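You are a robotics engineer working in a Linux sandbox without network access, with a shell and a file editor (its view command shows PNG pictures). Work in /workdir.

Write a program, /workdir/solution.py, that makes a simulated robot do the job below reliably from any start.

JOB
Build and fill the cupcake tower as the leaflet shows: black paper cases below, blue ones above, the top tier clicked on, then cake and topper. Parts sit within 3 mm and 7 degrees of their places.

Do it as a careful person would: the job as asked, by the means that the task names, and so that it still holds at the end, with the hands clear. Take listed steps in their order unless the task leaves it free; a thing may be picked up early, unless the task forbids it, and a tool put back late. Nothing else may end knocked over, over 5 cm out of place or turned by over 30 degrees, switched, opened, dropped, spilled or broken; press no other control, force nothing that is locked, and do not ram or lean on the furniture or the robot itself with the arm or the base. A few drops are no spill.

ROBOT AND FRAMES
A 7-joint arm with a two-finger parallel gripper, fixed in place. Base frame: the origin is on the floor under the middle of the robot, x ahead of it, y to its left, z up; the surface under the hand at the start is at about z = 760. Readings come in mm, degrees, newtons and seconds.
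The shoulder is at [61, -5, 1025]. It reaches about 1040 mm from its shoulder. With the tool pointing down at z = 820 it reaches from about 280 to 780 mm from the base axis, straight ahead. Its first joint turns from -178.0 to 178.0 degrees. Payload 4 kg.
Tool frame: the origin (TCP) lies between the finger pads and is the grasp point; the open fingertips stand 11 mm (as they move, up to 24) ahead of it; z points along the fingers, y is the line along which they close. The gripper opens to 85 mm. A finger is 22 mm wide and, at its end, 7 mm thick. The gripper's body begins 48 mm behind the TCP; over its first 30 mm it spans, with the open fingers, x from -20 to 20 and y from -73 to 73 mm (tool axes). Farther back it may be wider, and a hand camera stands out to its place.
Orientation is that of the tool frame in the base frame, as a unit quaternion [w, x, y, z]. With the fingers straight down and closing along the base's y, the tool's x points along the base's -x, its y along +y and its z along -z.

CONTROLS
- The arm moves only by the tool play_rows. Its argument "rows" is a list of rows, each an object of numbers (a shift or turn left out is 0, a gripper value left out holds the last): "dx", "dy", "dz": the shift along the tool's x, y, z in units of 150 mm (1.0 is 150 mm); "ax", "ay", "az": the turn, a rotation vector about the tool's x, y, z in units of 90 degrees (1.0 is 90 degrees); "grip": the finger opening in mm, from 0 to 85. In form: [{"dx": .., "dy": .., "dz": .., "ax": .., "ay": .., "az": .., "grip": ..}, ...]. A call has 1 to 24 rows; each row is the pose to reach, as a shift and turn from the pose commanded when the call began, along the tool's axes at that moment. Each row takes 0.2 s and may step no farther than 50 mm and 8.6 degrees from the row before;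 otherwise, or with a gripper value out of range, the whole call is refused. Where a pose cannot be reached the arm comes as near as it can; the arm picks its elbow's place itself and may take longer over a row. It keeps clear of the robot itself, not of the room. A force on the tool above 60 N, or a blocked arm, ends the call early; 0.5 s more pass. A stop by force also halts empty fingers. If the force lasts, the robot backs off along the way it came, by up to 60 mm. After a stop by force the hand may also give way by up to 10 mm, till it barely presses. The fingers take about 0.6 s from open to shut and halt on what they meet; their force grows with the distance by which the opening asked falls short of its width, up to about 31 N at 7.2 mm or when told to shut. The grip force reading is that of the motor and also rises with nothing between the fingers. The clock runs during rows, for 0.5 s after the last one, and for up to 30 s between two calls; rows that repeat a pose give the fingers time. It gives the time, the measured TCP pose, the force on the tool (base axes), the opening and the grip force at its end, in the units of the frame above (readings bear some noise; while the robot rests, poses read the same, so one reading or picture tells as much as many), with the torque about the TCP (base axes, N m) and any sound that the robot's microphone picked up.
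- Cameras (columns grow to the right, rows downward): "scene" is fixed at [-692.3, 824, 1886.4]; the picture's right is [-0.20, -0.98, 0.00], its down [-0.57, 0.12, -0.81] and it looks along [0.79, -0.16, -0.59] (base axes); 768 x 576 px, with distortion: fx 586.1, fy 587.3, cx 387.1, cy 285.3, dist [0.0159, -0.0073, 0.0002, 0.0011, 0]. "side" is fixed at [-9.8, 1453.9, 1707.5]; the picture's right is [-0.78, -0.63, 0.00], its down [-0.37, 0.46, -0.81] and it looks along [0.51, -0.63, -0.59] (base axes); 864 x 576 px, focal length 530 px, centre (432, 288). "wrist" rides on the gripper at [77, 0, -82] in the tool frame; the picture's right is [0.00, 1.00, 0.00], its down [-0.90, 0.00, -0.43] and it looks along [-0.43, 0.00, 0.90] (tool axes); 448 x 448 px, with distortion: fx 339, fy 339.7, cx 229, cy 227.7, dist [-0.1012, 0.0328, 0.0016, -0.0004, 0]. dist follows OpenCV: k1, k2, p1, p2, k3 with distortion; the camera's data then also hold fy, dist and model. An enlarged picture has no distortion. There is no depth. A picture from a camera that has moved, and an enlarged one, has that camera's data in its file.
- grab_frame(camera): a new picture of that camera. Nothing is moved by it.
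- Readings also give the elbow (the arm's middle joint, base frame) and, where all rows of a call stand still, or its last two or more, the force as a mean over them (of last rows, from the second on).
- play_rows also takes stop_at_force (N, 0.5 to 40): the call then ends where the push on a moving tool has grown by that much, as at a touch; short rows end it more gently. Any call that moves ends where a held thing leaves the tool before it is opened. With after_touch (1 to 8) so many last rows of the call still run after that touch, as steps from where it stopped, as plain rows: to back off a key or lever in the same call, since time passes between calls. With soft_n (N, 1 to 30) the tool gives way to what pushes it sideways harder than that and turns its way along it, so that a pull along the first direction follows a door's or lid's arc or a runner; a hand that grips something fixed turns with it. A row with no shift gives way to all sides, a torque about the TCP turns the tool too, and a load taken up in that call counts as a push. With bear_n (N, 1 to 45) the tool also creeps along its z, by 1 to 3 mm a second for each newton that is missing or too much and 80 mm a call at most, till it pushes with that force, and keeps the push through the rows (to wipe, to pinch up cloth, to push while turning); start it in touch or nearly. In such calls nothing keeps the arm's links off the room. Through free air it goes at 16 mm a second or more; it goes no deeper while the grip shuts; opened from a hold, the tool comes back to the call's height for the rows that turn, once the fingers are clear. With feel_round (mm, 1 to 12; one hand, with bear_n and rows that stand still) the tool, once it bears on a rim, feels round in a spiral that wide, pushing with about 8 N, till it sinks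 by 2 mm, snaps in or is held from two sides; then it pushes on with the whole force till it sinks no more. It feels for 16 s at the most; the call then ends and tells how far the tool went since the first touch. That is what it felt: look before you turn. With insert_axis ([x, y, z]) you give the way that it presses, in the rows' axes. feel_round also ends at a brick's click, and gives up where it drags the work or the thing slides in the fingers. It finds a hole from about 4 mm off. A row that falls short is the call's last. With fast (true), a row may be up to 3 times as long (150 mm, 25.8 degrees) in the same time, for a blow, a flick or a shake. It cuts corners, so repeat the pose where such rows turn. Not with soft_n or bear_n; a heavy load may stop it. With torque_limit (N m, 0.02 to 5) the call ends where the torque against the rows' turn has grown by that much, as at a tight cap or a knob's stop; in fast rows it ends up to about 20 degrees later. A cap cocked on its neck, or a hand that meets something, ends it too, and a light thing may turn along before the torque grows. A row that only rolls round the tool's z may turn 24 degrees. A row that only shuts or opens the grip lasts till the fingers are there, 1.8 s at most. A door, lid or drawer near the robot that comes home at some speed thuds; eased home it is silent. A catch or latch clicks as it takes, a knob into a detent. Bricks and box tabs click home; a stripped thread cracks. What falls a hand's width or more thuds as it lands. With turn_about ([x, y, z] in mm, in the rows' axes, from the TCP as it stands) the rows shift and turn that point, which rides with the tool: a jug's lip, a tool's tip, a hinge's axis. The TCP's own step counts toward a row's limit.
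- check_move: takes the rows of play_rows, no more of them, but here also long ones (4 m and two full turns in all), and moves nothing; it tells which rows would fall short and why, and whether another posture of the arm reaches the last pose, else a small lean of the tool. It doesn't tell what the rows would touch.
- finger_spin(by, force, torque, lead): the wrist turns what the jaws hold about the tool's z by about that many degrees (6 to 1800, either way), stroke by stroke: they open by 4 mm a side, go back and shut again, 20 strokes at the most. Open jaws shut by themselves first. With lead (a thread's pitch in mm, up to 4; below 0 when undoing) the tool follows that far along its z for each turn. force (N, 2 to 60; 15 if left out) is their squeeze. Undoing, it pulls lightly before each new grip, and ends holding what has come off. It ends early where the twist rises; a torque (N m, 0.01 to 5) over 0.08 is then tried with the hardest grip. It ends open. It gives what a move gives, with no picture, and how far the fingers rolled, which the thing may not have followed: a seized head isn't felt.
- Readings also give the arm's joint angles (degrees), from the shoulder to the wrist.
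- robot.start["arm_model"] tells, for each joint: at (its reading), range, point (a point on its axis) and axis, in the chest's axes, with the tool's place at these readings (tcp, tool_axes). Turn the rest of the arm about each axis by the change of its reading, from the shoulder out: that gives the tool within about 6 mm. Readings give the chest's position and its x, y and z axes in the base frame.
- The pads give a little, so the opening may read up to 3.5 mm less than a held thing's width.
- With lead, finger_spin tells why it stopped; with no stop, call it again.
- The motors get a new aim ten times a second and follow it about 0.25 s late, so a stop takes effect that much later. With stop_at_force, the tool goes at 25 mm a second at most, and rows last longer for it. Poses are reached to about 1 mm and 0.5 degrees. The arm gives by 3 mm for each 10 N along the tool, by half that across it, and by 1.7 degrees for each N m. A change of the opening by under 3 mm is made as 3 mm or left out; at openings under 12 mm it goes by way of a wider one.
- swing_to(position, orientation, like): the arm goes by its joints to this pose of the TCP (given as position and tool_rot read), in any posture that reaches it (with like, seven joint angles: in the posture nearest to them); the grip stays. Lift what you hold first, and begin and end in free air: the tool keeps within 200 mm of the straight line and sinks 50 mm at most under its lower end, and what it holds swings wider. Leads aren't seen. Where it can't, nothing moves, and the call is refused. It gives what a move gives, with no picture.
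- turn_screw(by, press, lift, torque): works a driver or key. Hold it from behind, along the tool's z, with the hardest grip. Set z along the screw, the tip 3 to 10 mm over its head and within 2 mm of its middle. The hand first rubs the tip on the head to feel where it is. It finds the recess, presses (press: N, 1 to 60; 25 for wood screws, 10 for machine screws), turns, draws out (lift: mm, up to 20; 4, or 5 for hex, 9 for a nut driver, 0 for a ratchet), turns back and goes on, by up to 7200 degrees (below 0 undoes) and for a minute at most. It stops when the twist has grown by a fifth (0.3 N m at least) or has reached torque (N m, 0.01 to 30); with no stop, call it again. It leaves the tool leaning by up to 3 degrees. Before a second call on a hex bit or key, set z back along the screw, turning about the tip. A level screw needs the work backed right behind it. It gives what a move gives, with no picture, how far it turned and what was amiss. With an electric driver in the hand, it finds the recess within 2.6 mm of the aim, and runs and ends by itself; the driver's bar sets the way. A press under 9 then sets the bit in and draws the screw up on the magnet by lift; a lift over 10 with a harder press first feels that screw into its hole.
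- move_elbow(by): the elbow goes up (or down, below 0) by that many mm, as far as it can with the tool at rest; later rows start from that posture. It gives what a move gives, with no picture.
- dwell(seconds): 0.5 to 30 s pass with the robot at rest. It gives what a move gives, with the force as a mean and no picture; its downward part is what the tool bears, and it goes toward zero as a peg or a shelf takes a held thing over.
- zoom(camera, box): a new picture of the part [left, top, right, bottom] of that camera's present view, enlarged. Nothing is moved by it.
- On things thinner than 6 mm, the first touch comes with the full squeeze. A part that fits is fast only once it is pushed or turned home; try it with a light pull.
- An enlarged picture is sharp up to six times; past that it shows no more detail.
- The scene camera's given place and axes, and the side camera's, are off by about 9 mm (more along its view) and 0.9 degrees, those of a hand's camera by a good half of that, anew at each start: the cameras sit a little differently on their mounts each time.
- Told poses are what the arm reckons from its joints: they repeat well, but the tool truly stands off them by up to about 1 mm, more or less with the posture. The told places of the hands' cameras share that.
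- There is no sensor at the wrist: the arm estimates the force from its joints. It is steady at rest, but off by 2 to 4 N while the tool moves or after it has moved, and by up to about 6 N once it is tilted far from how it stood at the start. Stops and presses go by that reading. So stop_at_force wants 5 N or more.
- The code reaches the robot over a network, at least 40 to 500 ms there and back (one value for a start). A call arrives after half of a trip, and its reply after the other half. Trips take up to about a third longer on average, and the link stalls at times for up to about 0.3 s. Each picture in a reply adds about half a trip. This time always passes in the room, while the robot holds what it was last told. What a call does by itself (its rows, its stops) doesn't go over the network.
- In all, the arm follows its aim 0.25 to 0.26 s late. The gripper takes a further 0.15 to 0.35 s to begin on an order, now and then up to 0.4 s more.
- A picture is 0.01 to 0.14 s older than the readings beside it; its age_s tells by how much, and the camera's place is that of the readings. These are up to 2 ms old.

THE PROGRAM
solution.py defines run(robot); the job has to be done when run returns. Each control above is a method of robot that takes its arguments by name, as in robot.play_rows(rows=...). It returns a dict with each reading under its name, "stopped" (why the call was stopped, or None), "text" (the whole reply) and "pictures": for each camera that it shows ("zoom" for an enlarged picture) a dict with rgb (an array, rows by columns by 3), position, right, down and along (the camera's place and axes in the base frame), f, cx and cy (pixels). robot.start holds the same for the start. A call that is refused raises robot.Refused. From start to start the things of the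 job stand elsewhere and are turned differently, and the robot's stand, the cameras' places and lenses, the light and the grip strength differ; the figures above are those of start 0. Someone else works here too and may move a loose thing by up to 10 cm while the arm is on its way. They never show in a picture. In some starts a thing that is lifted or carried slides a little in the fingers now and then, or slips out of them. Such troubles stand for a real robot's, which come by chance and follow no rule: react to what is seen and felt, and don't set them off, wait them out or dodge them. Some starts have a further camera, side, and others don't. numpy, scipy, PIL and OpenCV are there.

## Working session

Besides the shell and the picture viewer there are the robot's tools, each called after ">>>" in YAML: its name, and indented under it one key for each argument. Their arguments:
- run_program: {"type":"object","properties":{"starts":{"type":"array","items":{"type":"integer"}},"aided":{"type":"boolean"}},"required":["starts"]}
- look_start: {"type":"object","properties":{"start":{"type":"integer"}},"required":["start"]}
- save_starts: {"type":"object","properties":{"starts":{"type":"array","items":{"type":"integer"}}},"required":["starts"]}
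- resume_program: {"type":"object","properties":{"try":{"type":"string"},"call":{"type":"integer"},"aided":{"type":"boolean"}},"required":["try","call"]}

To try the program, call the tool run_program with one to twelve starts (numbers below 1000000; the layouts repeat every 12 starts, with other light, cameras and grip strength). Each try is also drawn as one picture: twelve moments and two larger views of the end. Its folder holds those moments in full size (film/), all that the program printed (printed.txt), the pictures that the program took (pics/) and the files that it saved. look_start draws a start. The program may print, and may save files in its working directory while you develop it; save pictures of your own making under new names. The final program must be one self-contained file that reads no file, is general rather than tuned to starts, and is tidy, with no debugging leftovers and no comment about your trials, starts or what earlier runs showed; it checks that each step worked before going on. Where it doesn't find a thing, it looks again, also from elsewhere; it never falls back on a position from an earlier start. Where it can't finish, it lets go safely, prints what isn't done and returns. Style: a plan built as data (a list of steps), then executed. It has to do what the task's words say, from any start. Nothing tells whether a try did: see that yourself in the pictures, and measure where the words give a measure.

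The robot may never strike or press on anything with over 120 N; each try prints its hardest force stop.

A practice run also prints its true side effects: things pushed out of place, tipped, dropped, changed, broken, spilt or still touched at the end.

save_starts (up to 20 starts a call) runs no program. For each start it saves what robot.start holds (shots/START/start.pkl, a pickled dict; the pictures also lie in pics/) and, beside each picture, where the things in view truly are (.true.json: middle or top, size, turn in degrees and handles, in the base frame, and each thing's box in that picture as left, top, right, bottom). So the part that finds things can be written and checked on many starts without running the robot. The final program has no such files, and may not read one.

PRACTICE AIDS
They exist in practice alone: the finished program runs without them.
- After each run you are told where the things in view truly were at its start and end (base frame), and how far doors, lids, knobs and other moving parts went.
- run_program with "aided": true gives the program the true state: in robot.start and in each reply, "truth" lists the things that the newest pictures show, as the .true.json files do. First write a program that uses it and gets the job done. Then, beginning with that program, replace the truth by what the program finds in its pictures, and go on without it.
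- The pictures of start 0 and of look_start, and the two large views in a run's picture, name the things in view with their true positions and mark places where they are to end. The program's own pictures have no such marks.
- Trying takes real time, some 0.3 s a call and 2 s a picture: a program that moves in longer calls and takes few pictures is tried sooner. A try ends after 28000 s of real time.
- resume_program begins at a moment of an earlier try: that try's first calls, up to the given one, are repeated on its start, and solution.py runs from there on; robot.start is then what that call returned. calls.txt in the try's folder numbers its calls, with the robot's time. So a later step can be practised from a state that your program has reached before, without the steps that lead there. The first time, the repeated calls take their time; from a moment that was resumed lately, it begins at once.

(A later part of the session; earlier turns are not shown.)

```bash
cd /workdir; cat > sl.sh <<'E'
#!/bin/bash
# short log: sl.sh RUN [from-step]
f=$(ls -d /workdir/runs/$1*)/log.txt
sed -n "/=== step ${2:-1} /,\$p" $f | grep -v '^  #' | grep -v '^merits' | sed -E 's/^measure /m /; s/ rate 0.00//; s/ +/ /g' | cut -c1-150
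E
chmod +x sl.sh; ./sl.sh 013 | grep -v '^ far'
```

```text
=== step 1 red banded pillar call 31
m anded pillar [537.5 206. 769.4] y0.0 t0.1 d [0.1 0.4 0.2] [-0. -0.1 -0. ] met 0.99 rate 0.99
load anded pillar [-0.1 0.6 63.7] y-104.7 t179.6 d [-0.7 0.9 0.2] [-0.4 -0.4 0.1] met 0.98
peg yaw 37.5
load anded pillar [-0.1 -0.2 63.5] y-142.2 t179.6 d [-0. -0.8 -0.1] [ 0.4 0. -0. ] met 0.94
peg yaw -1.5
m bottom tier [424.1 472.7 760.3] y-42.2 t0.1 d [-0.1 0.3 0.1] [ 0. -0. 0.] met 0.82 rate 0.89
short -0.2461736033848183
m anded pillar [424.3 472.7 796.3] y137.8 t0.2 d [0.2 0. 0. ] [ 0.2 -0. 0. ] met 1.00 rate 1.02
judge [0.2 0. 0. ] turn 0.2
=== step 2 cupcake in a black case call 55
m a black case [296.4 603.8 769.3] y0.0 t1.1 d [-0.7 0.1 0.1] [0.9 0.6 0. ] met 0.89 rate 0.83
load a black case [ 0.5 0.5 36.1] y-59.8 t179.6 d [ 0. 0.5 -0.4] [-0.4 -0.1 0.2] met 0.96
m bottom tier [423.7 472.2 760.6] y-42.3 t0.1 d [-0.5 -0.4 0.3] [-0. -0.1 -0. ] met 0.77 rate 0.69
short 0.1494072827722448
load a black case [ 1.3 0.5 36.6] y-60.0 t178.6 d [ 0.8 -0.1 0.5] [-0.1 1.3 -0.2] met 0.51
m a black case [480.3 421.6 784.5] y2.7 t1.2 d [0.3 0.6 0.9] [ 1.2 -0.2 -0. ] met 0.67 rate 0.82
judge [0.3 0.6 0.9] turn 1.2
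=== step 3 cupcake in a black case call 76
m a black case [119.8 661.1 769.4] y-0.0 t0.6 d [ 1.8 -0.5 0.2] [ 0.5 -0.3 -0. ] met 0.84 rate 0.65
load a black case [ 0.9 -0.3 35.8] y179.6 t179.9 d [-0. -0.3 -0.4] [ 0. 0. -0.4] met 0.89
m bottom tier [424.2 472.1 760.5] y-42.3 t0.1 d [ 0.5 -0.1 -0. ] [-0.1 -0. -0. ] met 0.74 rate 0.79
short -0.04406393622673477
load a black case [ 2. -0.6 35.8] y179.2 t178.1 d [ 1.1 -0.2 -0. ] [-0.1 2. -0.4] met 0.55
m a black case [496.1 496.4 784.2] y-42.3 t1.5 d [-0.5 1. 0.7] [0.7 1.3 0. ] met 0.81 rate 0.90
judge [-0.5 1. 0.7] turn 1.5
=== step 4 cupcake in a black case call 98
m a black case [164.6 595.7 769. ] y-0.0 t0.4 d [-0.2 -0.6 -0.2] [ 0.4 -0. 0. ] met 0.78 rate 0.88
load a black case [-0.3 0.6 36.7] y-14.9 t179.1 d [-0.4 0.5 -0.3] [-0.2 -0.8 0.4] met 0.95
m bottom tier [424.2 472.5 760.3] y-42.2 t0.1 d [ 0. 0.3 -0.2] [-0. 0. 0.] met 0.91 rate 0.45
short -0.12014034766195891
load a black case [ 1.2 0.5 37.2] y-14.7 t178.8 d [ 1.5 -0.1 0.5] [0.3 2.1 0.2] met 0.53
m a black case [441.2 547.6 784.9] y-27.2 t1.3 d [0.9 0.8 1.6] [ 1.3 -0.1 0. ] met 0.75 rate 0.85
judge [0.9 0.8 1.6] turn 1.3
=== step 5 cupcake in a black case call 119
m a black case [ 26.5 704.7 769.6] y0.0 t0.6 d [1.8 0.6 0.3] [0.1 0.6 0. ] met 0.77 rate 0.73
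load a black case [ 5.6 0.3 35.9] y-149.1 t170.1 d [-0.1 0.2 -0.3] [-0.1 -0.2 0.1] met 0.97
m bottom tier [424.2 473. 760.7] y-42.3 t0.2 d [0. 0.5 0.4] [-0.1 0. -0. ] met 0.84 rate 0.80
short -0.29820821474061177
load a black case [ 5.8 0.2 35.4] y-149.2 t169.5 d [ 0.2 -0.1 -0.4] [ 0.2 0.6 -0.1] met 0.62
m a black case [367.7 524.6 785.4] y-12.3 t1.8 d [-0.3 0.5 1.6] [1.7 0.6 0. ] met 0.80 rate 0.83
judge [-0.3 0.5 1.6] turn 1.8
=== step 6 cupcake in a black case call 139
m a black case [271.6 703.8 769.2] y-0.0 t0.1 d [ 0.9 -1.6 0. ] [ 0.1 -0.1 -0. ] met 0.93 rate 0.81
load a black case [-5. -0. 35.3] y90.0 t170.6 d [ 0.1 -0.1 -1.1] [0. 0.8 0. ] met 0.85
m bottom tier [424.3 473.1 760.5] y-42.2 t0.1 d [ 0.1 0.1 -0.2] [0.2 0. 0.1] met 0.87
short 0.2585751906827909
load a black case [-4.7 -0.2 35.3] y90.2 t171.2 d [ 0.3 -0.2 0.1] [0.3 0.6 0.2] met 0.68
m a black case [349.8 450. 785.2] y62.8 t1.6 d [-2. 0.2 1.7] [1.4 0.8 0. ] met 0.60 rate 0.82
judge [-2. 0.2 1.7] turn 1.6
m a black case [349.4 450.8 784.6] y62.8 t2.4 d [-0.4 0.7 -0.6] [-0.1 1.2 0. ] met 0.77 rate 0.84
m a black case [349.6 449.2 784.5] y62.8 t1.4 d [ 0.2 -1.6 -0.1] [-1.8 -0.7 0. ] met 0.80 rate 0.85
TROUBLE the arm was stopped on its way: stopped in row 1: the held thing left the tool; the commanded pose is now the measured one
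m bottom tier [424.4 472.5 760.4] y-42.3 t0.2 d [ 0.1 -0.6 -0.1] [ 0.1 -0.1 -0.1] met 0.78 rate 0.49
m a black case [350.5 451. 784.2] y-42.3 t3.4 d [-1.4 1.7 0.7] [-2.1 2.6 0. ] met 0.47 rate 0.79
m a black case [350.4 450.9 784.2] y-42.3 t3.7 d [-1.5 1.6 0.7] [-2.5 2.7 0. ] met 0.49 rate 0.79
m a black case [350.7 450.6 784.1] y-0.2 t4.0 d [-2.3 1.5 -0.4] [ 1.6 3.3 -0.3] met 0.50 rate 0.78
m a black case [350.5 450.7 783.9] y-0.2 t3.8 d [-2.5 1.6 -0.6] [ 2.3 3.7 -0.3] met 0.50 rate 0.79
m a black case [352.3 449.4 784.5] y0.1 t5.4 d [-0.7 0.3 0. ] [-0.3 -0.2 0. ] met 0.54 rate 0.71
m a black case [351.6 448.6 782.8] y-0.0 t5.5 d [-1.4 -0.5 -1.6] [-0.6 0.8 -0.1] met 0.46 rate 0.78
m a black case [352. 450.3 782.8] y0.1 t6.0 d [-1. 1.2 -1.6] [ 8.3 -4. 0.5] met 0.55 rate 0.76
m a black case [351.9 450.4 782.9] y0.1 t6.5 d [-0.1 0.1 0.1] [-0.2 -0.7 -0.1] met 0.53 rate 0.64
TROUBLE the cupcake in a black case didn't come up with the fingers
m bottom tier [424.2 472.8 760.4] y-42.3 t0.2 d [-0.2 0.3 -0.1] [0.1 0. 0. ] met 0.81 rate 0.49
m a black case [349. 450.1 784.3] y-42.3 t2.0 d [-2.6 0.5 0.9] [0.8 1.9 0. ] met 0.54 rate 0.77
m a black case [348.9 450.2 784.9] y-42.3 t1.8 d [-2.7 0.6 1.5] [1.2 1.3 0. ] met 0.52 rate 0.77
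m a black case [162.8 810.6 769.5] y-0.0 t0.0 d [-0.2 -1.3 0.3] [ 0. -0. -0.] met 0.99 rate 0.77
TROUBLE the cupcake in a black case didn't come up with the fingers
m bottom tier [424.3 472.6 760.3] y-42.3 t0.2 d [ 0.1 -0.2 -0.1] [-0. -0. -0.] met 0.80 rate 0.50
m a black case [349.2 450. 783.8] y-42.3 t1.8 d [-2.6 0.6 0.5] [0.3 1.8 0. ] met 0.52 rate 0.77
m a black case [349.2 450. 784.5] y-42.3 t1.3 d [-2.7 0.6 1.2] [0.6 1.1 0. ] met 0.51 rate 0.77
m a black case [348.8 450.3 784.8] y0.1 t2.4 d [-1.2 -0.8 0.3] [-2.1 2.2 0.1] met 0.52 rate 0.78
m a black case [348.8 450.3 784.7] y0.1 t2.4 d [-1.2 -0.8 0.2] [-2.3 2.3 0.1] met 0.52 rate 0.78
m a black case [352.1 450.2 784.7] y-0.1 t3.3 d [ 2.1 -0.9 0.2] [-2.1 -1.7 -0.2] met 0.51 rate 0.71
m a black case [352.2 450.1 784.7] y-0.1 t3.6 d [ 2.2 -1. 0.2] [-2.6 -2.3 -0.2] met 0.47 rate 0.75
m a black case [352.2 450. 785. ] y-0.1 t3.5 d [ 2.2 -1.2 0.5] [-3.1 -2.5 -0.2] met 0.51 rate 0.76
TROUBLE the cupcake in a black case is no longer where it was
m bottom tier [424.4 472.5 760.3] y-42.2 t0.2 d [ 0.1 -0.1 -0. ] [0. 0. 0.] met 0.92 rate 0.50
m a black case [349.4 449.9 784. ] y-42.3 t1.4 d [-2.5 0.6 0.7] [0.1 1.4 0. ] met 0.53 rate 0.77
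m a black case [349.4 449.9 784.5] y-42.3 t1.0 d [-2.5 0.6 1.2] [0.3 0.9 0. ] met 0.51 rate 0.77
m a black case [349.1 450.2 784.5] y0.0 t1.6 d [-1. -0.6 -0.3] [-1.7 2. 0.1] met 0.51 rate 0.78
m a black case [349.1 450.2 784.5] y0.0 t1.6 d [-1. -0.6 -0.3] [-1.8 2.1 0.1] met 0.52 rate 0.78
m a black case [352. 449.7 785. ] y-0.1 t2.7 d [ 1.9 -1.1 0.2] [-1.5 -1.3 -0.1] met 0.53 rate 0.70
m a black case [352.3 450.2 785. ] y-0.1 t3.9 d [ 2.1 -0.6 0.2] [-1.1 -2.5 -0.1] met 0.45 rate 0.75
m a black case [352.5 449.8 785.9] y-0.1 t4.4 d [ 2.4 -1. 1.1] [-1.8 -3.3 -0.2] met 0.43 rate 0.76
TROUBLE the cupcake in a black case is no longer where it was
FAILED the cupcake in a black case is no longer where it was
```

```bash
cd /workdir; ls; wc -l src/*.py
```

```text
build.py
cal006s.pkl
dev.py
ed.py
exp1.py
exp2.py
exp3.py
exp4.py
exp5.py
exp6.py
exp7.py
explib.py
fake.py
lg.py
m0.npy
m2.py
measure.py
mont.py
o1.py
o10.py
o11.py
o12.py
o13.py
o14.py
o15.py
o16.py
o17.py
o2.py
o3.py
o4.py
o5.py
o6.py
o7.py
o8.py
o9.py
off.py
pics
resume.py
runs
shots
sl.sh
solution.py
src
src_bak1
start0
v
   91 src/a_geom.py
   74 src/b_shape.py
  110 src/c_kinds.py
  141 src/d_view.py
   57 src/e_fit.py
  144 src/f_find.py
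  212 src/g_arm.py
  158 src/h_eyes.py
  438 src/i_build.py
 1425 total
```

```bash
cd /workdir; cat src/i_build.py
```

```text
# ---------------------------------------------------------------- the plan

@dataclass
class Joint:
    depth: float        # how far the part sinks in
    turns: int          # in how many turns about its axis the part is right; 0: in any
    lean: float         # how far the hand may lean from the part's axis
    keyed: bool = False
    click: bool = False


WELL = Joint(WELL_DEPTH, 0, 35)
SQUARE = Joint(PEG_HEIGHT, 4, 20, keyed=True)
SNAP = Joint(9, 0, 20, click=True)
DOWEL = Joint(20, 0, 35)
HOLE = Joint(20, 2, 90)
TABLE = Joint(0, 0, 120)


@dataclass(eq=False)
class Step:
    """Puts a part of a kind on the part of an earlier step, at a seat in that part's frame."""
    kind: Kind
    on: "Step" = None
    seat: np.ndarray = None
    joint: Joint = None
    thing: Thing = None     # the part, once it is seen to sit right


def make_plan():
    """The leaflet's steps, in its order. The bottom tier stays where it stands."""
    bottom = Step(BOTTOM)
    red = Step(RED_PILLAR, bottom, Z * 36, SQUARE)
    lower = [Step(CHOCOLATE, bottom, well + Z * (28 - WELL_DEPTH), WELL) for well in BOTTOM_WELLS]
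    middle = Step(MIDDLE, red, Z * 62, SQUARE)
    blue = Step(BLUE_PILLAR, middle, Z * 24, SQUARE)
    upper = [Step(VANILLA, middle, well + Z * (10 - WELL_DEPTH), WELL) for well in MIDDLE_WELLS]
    top = Step(TOP, blue, Z * 62, SNAP)
    cake = Step(CAKE, top, Z * 20, DOWEL)
    topper = Step(TOPPER, cake, Z * 24, HOLE)
    return [bottom, red, *lower, middle, blue, *upper, top, cake, topper]


# ---------------------------------------------------------------- handling

HOVER = 75.0
PITCHES = (0, 10, 18, 26, 35, 45, 55, 65, 78, 90, 100, 110, 120)
BEST_MERIT = 22.0


def backed(T, distance):
    """The tool drawn back along its fingers."""
    return T @ pose(-Z * distance)


def grasps(thing, most_lean):
    """The ways to take a thing: (hold, how awkward, the tool's pose in the thing's frame)."""
    up = thing.pose[2, :3]
    for rank, hold in enumerate(thing.kind.holds):
        for side in hold.sides or bearing(up) * (tilt_of(thing.pose) > 4) + np.arange(0, 360, 15):
            for pitch in sorted({sign * p for p in PITCHES if p <= most_lean for sign in (1, -1)}):
                for dip in {hold.dip, min(hold.dip, 6) if pitch else hold.dip}:
                    grasp = pose(Z * hold.height, Z * side) @ pose(turn=Y * pitch) @ backed(DOWN, tip_reach(hold.width) - dip)
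                    if up @ grasp[:3, 2] < -.5:
                        yield hold, .35 * abs(pitch) + 3 * (dip < hold.dip) + 25 * rank, grasp


class Hand:
    """Takes parts, and puts them down."""

    def __init__(self, arm, eyes, room):
        self.arm, self.eyes, self.room = arm, eyes, room
        self.hold, self.origin = None, None

    def merit(self, poses, opening, ignore=()):
        """How well the open hand can come to each pose and go again; minus infinity where it can't."""
        poses, merit = np.asarray(poses), np.full(len(poses), -np.inf)
        ease = np.minimum(self.arm.ease(poses), self.arm.ease(backed(poses, HOVER)))
        able = ease > 0
        if able.any():
            gap = np.min([self.room.clearance(backed(poses[able], d), hand_balls(opening), ignore) for d in (0, 22, 45)], axis=0)
            merit[able] = np.where(gap > .8, BEST_MERIT * (.6 * np.minimum(gap / 9, 1) + .4 * np.minimum(ease[able] / 22, 1)), -np.inf)
        return merit

    def turning(self, poses):
        """What it costs to turn the hand to each pose."""
        return .01 * np.abs(wrap(np.array([lean_and_yaw(T)[1] for T in poses]) - lean_and_yaw(self.arm.pose)[1]))

    def choose_grasp(self, thing, seats, joint):
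        """The best way to take the thing that also lets it be put on one of the seats: (merit, hold, grasp)."""
        ways, rated = list(grasps(thing, joint.lean)), []
        for hold in thing.kind.holds:
            own = [way for way in ways if way[0] is hold]
            if own and seats:
                poses = thing.pose @ np.array([grasp for *_, grasp in own])
                merits = self.merit(poses, hold.width + 20, [thing] * (thing.kind is TOPPER)) - self.turning(poses)
                rated += [(merit - cost, hold, grasp) for merit, (_, cost, grasp) in zip(merits, own)]
        best = (-np.inf, None, None)
        for merit, hold, grasp in sorted(rated, key=lambda entry: -entry[0]):
            if merit + BEST_MERIT <= best[0] + 1:
                break
            total = merit + self.merit(np.array(seats) @ grasp, hold.width + 12, [thing]).max()
            if total > best[0]:
                best = (total, hold, grasp)
        return best

    def stands_flat(self, thing):
        """Whether the thing stands upright on the cloth or a board; if so, its pose is set to that."""
        height = thing.pose[2, 3] - self.room.level
        support = 0 if height < BOARD / 2 else BOARD
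        flat = tilt_of(thing.pose) < 6 and abs(height - support) < 3.5 and thing.kind is not TOPPER
        if flat:
            thing.pose = raised(aligned(thing.pose, Z), support - height)
        return flat

    def approach(self, thing, seats, joint):
        """Brings the open hand over the thing and measures it from there; gives the pose in which to take it."""
        arm, eyes, name = self.arm, self.eyes, thing.kind.name
        checked = not self.stands_flat(thing) and eyes.inspect(thing)
        for _ in range(4):
            _, self.hold, grasp = self.choose_grasp(thing, seats, joint)
            if grasp is None:
                raise Trouble(f"the {name} can't be reached")
            hover = backed(thing.pose @ grasp, HOVER)
            arm.travel(hover)
            arm.grip(self.hold.width + 20)
            TAG[0] = 'hover'
            views = [eyes.view(thing)]
            if eyes.measure(thing, views, (4, 4, .7, 1, 1, 5) if self.stands_flat(thing) else (2, 2, 1, 1.5, 1.5, 2)) or checked:
                goal = thing.pose @ grasp
                if norm(backed(goal, HOVER)[:3, 3] - hover[:3, 3]) < 9 and self.merit([goal], arm.opening, [thing])[0] > -np.inf:
                    return goal
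            else:
                checked = eyes.inspect(thing, views)
                if not checked:
                    break
        raise Trouble(f"the {name} is no longer where it was")

    def pick(self, thing, seats, joint):
        arm, name = self.arm, thing.kind.name
        goal = self.approach(thing, seats, joint)
        arm.slide(backed(goal, 55))
        if not arm.feel(goal, 7):
            arm.slide(backed(goal, HOVER))
            raise Trouble(f"the fingers met something on their way to the {name}")
        arm.grip(self.hold.squeeze)
        held = inv(arm.pose) @ thing.pose
        arm.load, self.origin = Thing(thing.kind, pose(-Y * apply(held, Z * self.hold.height)[1]) @ held), thing.pose
        self.room.things.remove(thing)
        stopped = self.holds() and arm.slide(raised(arm.command, 28), step=7)
        if stopped or not self.holds():
            raise Trouble(f"the {name} didn't come up with the fingers")

    def holds(self):
        if self.hold.squeeze:
            return self.arm.reply["grip_force"] > .6
        return abs(self.arm.opening - self.hold.width) < 6.5

    def look_at_load(self):
        """Sees how the held part sits in the fingers."""
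        arm, kind = self.arm, self.arm.load.kind
        TAG[0] = 'load'
        views = self.holds() and self.eyes.measure_load(min((arm.opening + 1) / self.hold.width, 1) if self.hold.squeeze else 1)
        if not views:
            raise Trouble(f"the {kind.name} has slipped")
        if kind is RED_PILLAR:
            yaws = np.arange(0, 90, 1.5)
            scores = peg_scores(views, arm.pose @ arm.load.pose @ pose(Z * 62.2), yaws)
            P('peg yaw', wrap(yaws[gaussian_filter1d(scores, 2, mode="wrap").argmax()], 90))
            arm.load.pose = arm.load.pose @ spin(wrap(yaws[gaussian_filter1d(scores, 2, mode="wrap").argmax()], 90))

    def carry(self, seats, joint):
        """Carries the held part over the best of the seats; gives that seat's number."""
        arm = self.arm
        goals = np.array(seats) @ inv(arm.load.pose)
        merit = self.merit(goals, self.hold.width + 12) - self.turning(goals)
        for i in np.argsort(-merit)[:8]:
            if merit[i] > -np.inf and arm.route(raised(goals[i], joint.depth + 25)) is not None:
                arm.travel(raised(goals[i], joint.depth + 25))
                return i
        raise Trouble(f"the {arm.load.kind.name} can't be brought to its place")

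    def hover(self, seats, joint):
        """Carries the held part over a seat, and again if it turns out to sit askew; gives that seat's number."""
        for _ in range(3):
            number, before = self.carry(seats, joint), self.arm.load.pose
            self.look_at_load()
            if norm(turn_of(inv(before) @ self.arm.load.pose)) < 6:
                break
        return number

    def short_of(self, seat):
        """How far the held part is above the seat."""
        return (self.arm.pose @ self.arm.load.pose)[2, 3] - seat[2, 3]

    def lower(self, seat, joint):
        goal = seat @ inv(self.arm.load.pose)
        if self.short_of(seat) > joint.depth + 5:
            self.arm.feel(raised(goal, joint.depth + 4), 8)
        self.arm.feel(raised(goal, -1), 6)
        P('short', self.short_of(seat))

    def press(self, poses, force):
        self.arm.play(poses, bear_n=force, insert_axis=(self.arm.command[:3, :3].T @ -Z).tolist())

    def turned_on(self, seat, angle):
        """The tool's pose, at its present height, with the held part turned so far from the seat."""
        goal = seat @ spin(angle) @ inv(self.arm.load.pose)
        return raised(goal, self.arm.command[2, 3] - goal[2, 3])

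    def twist_in(self, seat, joint):
        """Turns the held part on a square peg, under a light push, until it drops; gives how far it was turned."""
        way = max((1, -1), key=lambda way: self.arm.ease([self.turned_on(seat, way * a) for a in (35, 70, 105)]).min())
        for angle in way * np.arange(8, 105, 8):
            self.press([self.turned_on(seat, angle - way * rest) for rest in (6, 4, 2, 0, 0)], 5)
            P('twist', angle, self.short_of(seat))
            if self.short_of(seat) < joint.depth - 2:
                self.lower(seat @ spin(angle), joint)
                if self.short_of(seat) < 3:
                    break
        return angle

    def click_home(self):
        for force in (30, 42):
            self.press([self.arm.command] * 10, force)
            if "snap" in self.arm.reply["text"] or "click" in self.arm.reply["text"]:
                break

    def release(self, seat):
        """Lets go of the held part and draws back; gives it as a thing in the room."""
        arm = self.arm
        thing = Thing(arm.load.kind, seat)
        arm.grip(self.hold.width + 12)
        arm.load = None
        self.room.things.append(thing)
        arm.slide(backed(arm.command, HOVER))
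        return thing

    def parking(self, thing):
        """Places on the bare cloth where the thing could be left for a moment."""
        room, size = self.room, thing.kind.size
        spots = apply(room.table, STRIP[room.cloth > size + 6])
        free = np.min([other.distance(spots + Z * 15) for other in room.things if other is not thing], axis=0)
        worth = np.minimum(free - size, 45) - .1 * np.abs(norm(spots - self.arm.shoulder) - 580)
        spots, chosen = spots[free > size + 10][np.argsort(-worth[free > size + 10])], []
        while len(spots) and len(chosen) < 4:
            chosen.append(pose(spots[0]))
            spots = spots[norm(spots - spots[0]) > 70]
        return chosen

    def make_ready(self, thing, seats, joint):
        """Sets down a thing that can't go straight to its seat: upright, or else lying a handier way round."""
        spots = self.parking(thing)
        upright = [spot @ spin(yaw) for spot in spots for yaw in range(0, 360, 15) if thing.kind is not TOPPER]
        rests = upright
        if self.choose_grasp(thing, upright, TABLE)[2] is None:
            self.room.things.remove(thing)
            lying = [Thing(thing.kind, spot @ way @ spin(bearing(way[2]) - bearing(thing.pose[2])))
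                     for spot in spots[:2] for way in stances(thing.kind, False)[::2] if tilt_of(way) > 45]
            merits = [self.choose_grasp(other, upright[:24] or seats, TABLE if upright else joint)[0] for other in lying]
            rests = [other.pose for other, merit in zip(lying, merits) if merit > max(merits) - 8]
            self.room.things.append(thing)
        self.pick(thing, rests, TABLE)
        rest = rests[self.hover(rests, TABLE)]
        self.lower(rest, TABLE)
        self.release(rest)

    def let_go(self):
        """Empties the hand: a part that is still held is put back where it was taken from."""
        arm = self.arm
        if arm.load is None:
            return
        if self.holds():
            try:
                self.carry([self.origin], TABLE)
                self.lower(self.origin, TABLE)
            except Trouble:
                arm.feel(raised(arm.command, -self.short_of(pose(Z * self.room.level))), 6)
        self.room.things.remove(self.release(self.origin))


# ---------------------------------------------------------------- building

ATTEMPTS = 6
SHIFT_ALLOWED, TURN_ALLOWED = 3.0, 7.0
PLAY = 3.0      # how far a part can turn on a square peg, either way


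class Builder:
    """Carries out the steps of a plan."""

    def __init__(self, robot, plan):
        self.robot, self.plan, self.room = robot, plan, Room()
        self.arm = Arm(robot, self.room)
        self.eyes = Eyes(robot, self.arm, self.room)
        self.hand = Hand(self.arm, self.eyes, self.room)

    def survey(self):
        TAG[0] = 'survey'
        self.eyes.survey([step.kind for step in self.plan if step.thing is None])

    def take_stock(self):
        """Finds the bottom tier, and then the other parts."""
        self.room.things = []
        TAG[0] = 'cal'
        self.plan[0].thing = self.eyes.find_table()
        self.room.things = [self.plan[0].thing]
        self.survey()

    def seats(self, step):
        """The poses in which the step's part is right. The bottom tier sets the turn of all parts."""
        seat = placed(self.plan[0].thing.pose, apply(aligned(step.on.thing.pose, Z), step.seat))
        count = step.joint.turns or 24
        return [aligned(seat, Z) @ spin(360 * k / count) for k in range(count)]

    def gauge(self):
        """The highest part of the tower that shows well where the tower stands."""
        return [step.thing for step in self.plan if step.thing and step.kind in (BOTTOM, MIDDLE, TOP, CAKE)][-1]

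    def measure_tower(self, views, slack=2.0):
        gauge = self.gauge()
        before = gauge.pose[:3, 3]
        reaches = [reach for reach in (16, 8, 4, 2, 1, 1) if reach <= 2 * slack]
        seen = self.eyes.measure(gauge, views, (slack, slack, .5, .3, .3, slack), reaches)
        for thing in self.room.things:
            if thing.seated and thing is not gauge:
                thing.pose = pose(gauge.pose[:3, 3] - before) @ thing.pose
        return seen

    def fetch(self, step):
        """Takes up a part for the step, setting it down on the way if the hand needs another grip."""
        seats = self.seats(step)
        for _ in range(4):
            things = [thing for thing in self.room.things if thing.kind is step.kind and not thing.seated]
            things = [thing for thing in things if norm(thing.pose[:3, 3] - seats[0][:3, 3]) < 30] or things
            if not things:
                raise Trouble(f"no {step.kind.name} is to be seen")
            merits = [self.hand.choose_grasp(thing, seats, step.joint)[0] for thing in things]
            P('merits', np.round(merits, 1))
            if max(merits) > -np.inf:
                return self.hand.pick(things[np.argmax(merits)], seats, step.joint)
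            self.hand.make_ready(min(things, key=lambda thing: tilt_of(thing.pose)), seats, step.joint)
        raise Trouble(f"the {step.kind.name} can't be taken so that it would go on")

    def even_out(self, seat, angle):
        """After a twist, turns back the tier that was dragged along, and leaves the held part in the middle of its play."""
        gauge, way = self.gauge(), np.sign(angle)
        TAG[0] = 'base'
        self.measure_tower([self.eyes.view()], 4)
        dragged = max(way * wrap(bearing(gauge.pose[:3, 0]) - bearing(self.plan[0].thing.pose[:3, 0]), 90), 0)
        P('dragged', dragged)
        turns = [*np.linspace(0, -dragged, 5), -dragged, *np.linspace(-dragged, PLAY - dragged, 3)]
        self.arm.play([self.hand.turned_on(seat, angle + way * turn) for turn in turns])
        gauge.pose = gauge.pose @ spin(-way * dragged)

    def insert(self, step, wary):
        """Puts the held part into its joint; gives the seat."""
        hand, joint = self.hand, step.joint
        for _ in range(4):
            number = hand.hover(self.seats(step), joint)
            TAG[0] = 'base'
            if not self.measure_tower([self.eyes.view()]) and wary:
                raise Trouble("the tower isn't where it was")
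            seat = self.seats(step)[number]
            hand.lower(seat, joint)
            if joint.keyed and hand.short_of(seat) > 3:
                angle = hand.twist_in(seat, joint)
                if hand.short_of(seat) < 3:
                    self.even_out(seat, angle)
            if joint.click and hand.short_of(seat) < joint.depth - 1.5:
                hand.click_home()
            if hand.hold.squeeze and hand.holds():
                hand.look_at_load()
            if hand.short_of(seat) < 4:
                return seat
        raise Trouble(f"the {step.kind.name} doesn't go in")

    def put(self, step, wary):
        """Puts a part in the step's place; gives it, as it is then seen to sit."""
        self.fetch(step)
        thing = self.hand.release(self.insert(step, wary))
        TAG[0] = 'after'
        if not self.eyes.inspect(thing, [self.eyes.view(thing)]):
            self.room.things.remove(thing)
            raise Trouble(f"the {step.kind.name} didn't stay in its place")
        return thing

    def recover(self, step):
        """Empties the hand and looks at everything again; gives the step's part if that is on the tower."""
        self.hand.let_go()
        TAG[0] = 'recover'
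        views = self.eyes.views_from([(self.gauge().middle, turn, 35, 380) for turn in (60, -60)])
        if not self.measure_tower(views, 8) and self.gauge().kind is BOTTOM and self.plan[1].thing is None:
            return self.take_stock()
        self.room.things = [thing for thing in self.room.things if thing.seated or thing.distance(self.seats(step)[0][:3, 3]) > 10]
        thing = Thing(step.kind, self.seats(step)[0])
        if self.eyes.inspect(thing):
            self.room.things.append(thing)
            return thing
        return self.survey()

    def judge(self, step, thing, share):
        """Counts the step as done if the thing sits within a share of what is allowed."""
        seat = min(self.seats(step), key=lambda seat: norm(turn_of(inv(seat) @ thing.pose)))
        turn = norm(turn_of(inv(seat) @ thing.pose)) if len(thing.kind.yaws) > 1 else tilt_of(thing.pose)
        P('judge', (thing.pose[:3, 3] - seat[:3, 3]).round(1), 'turn %.1f' % turn)
        if norm(thing.pose[:3, 3] - seat[:3, 3]) < share * SHIFT_ALLOWED and turn < share * TURN_ALLOWED:
            thing.pose = placed(aligned(thing.pose, Z), seat[:3, 3])
            thing.seated, step.thing = True, thing

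    def carry_out(self, step):
        """Works on a step until its part is seen to sit right; gives why that failed, or None."""
        trouble = None
        for attempt in range(ATTEMPTS):
            try:
                if step.on is None:
                    return self.take_stock()
                thing = self.recover(step) if trouble else None
                self.judge(step, thing or self.put(step, attempt == 0), .8 if attempt < 2 else 1)
                trouble = None
                if step.thing:
                    return None
            except (Trouble, self.robot.Refused) as error:
                P('TROUBLE', error)
                trouble = str(error)
        return trouble or f"the {step.kind.name} doesn't sit right"


def run(robot):
    plan = make_plan()
    builder = Builder(robot, plan)
    for number, step in enumerate(plan):
        failure = builder.carry_out(step)
        if failure:
            builder.hand.let_go()
            print(f"Stopped, as {failure}. Not done: " + ", ".join(later.kind.name for later in plan[number:]))
            return
    print("The tower is built, and each part was seen to sit right.")
```

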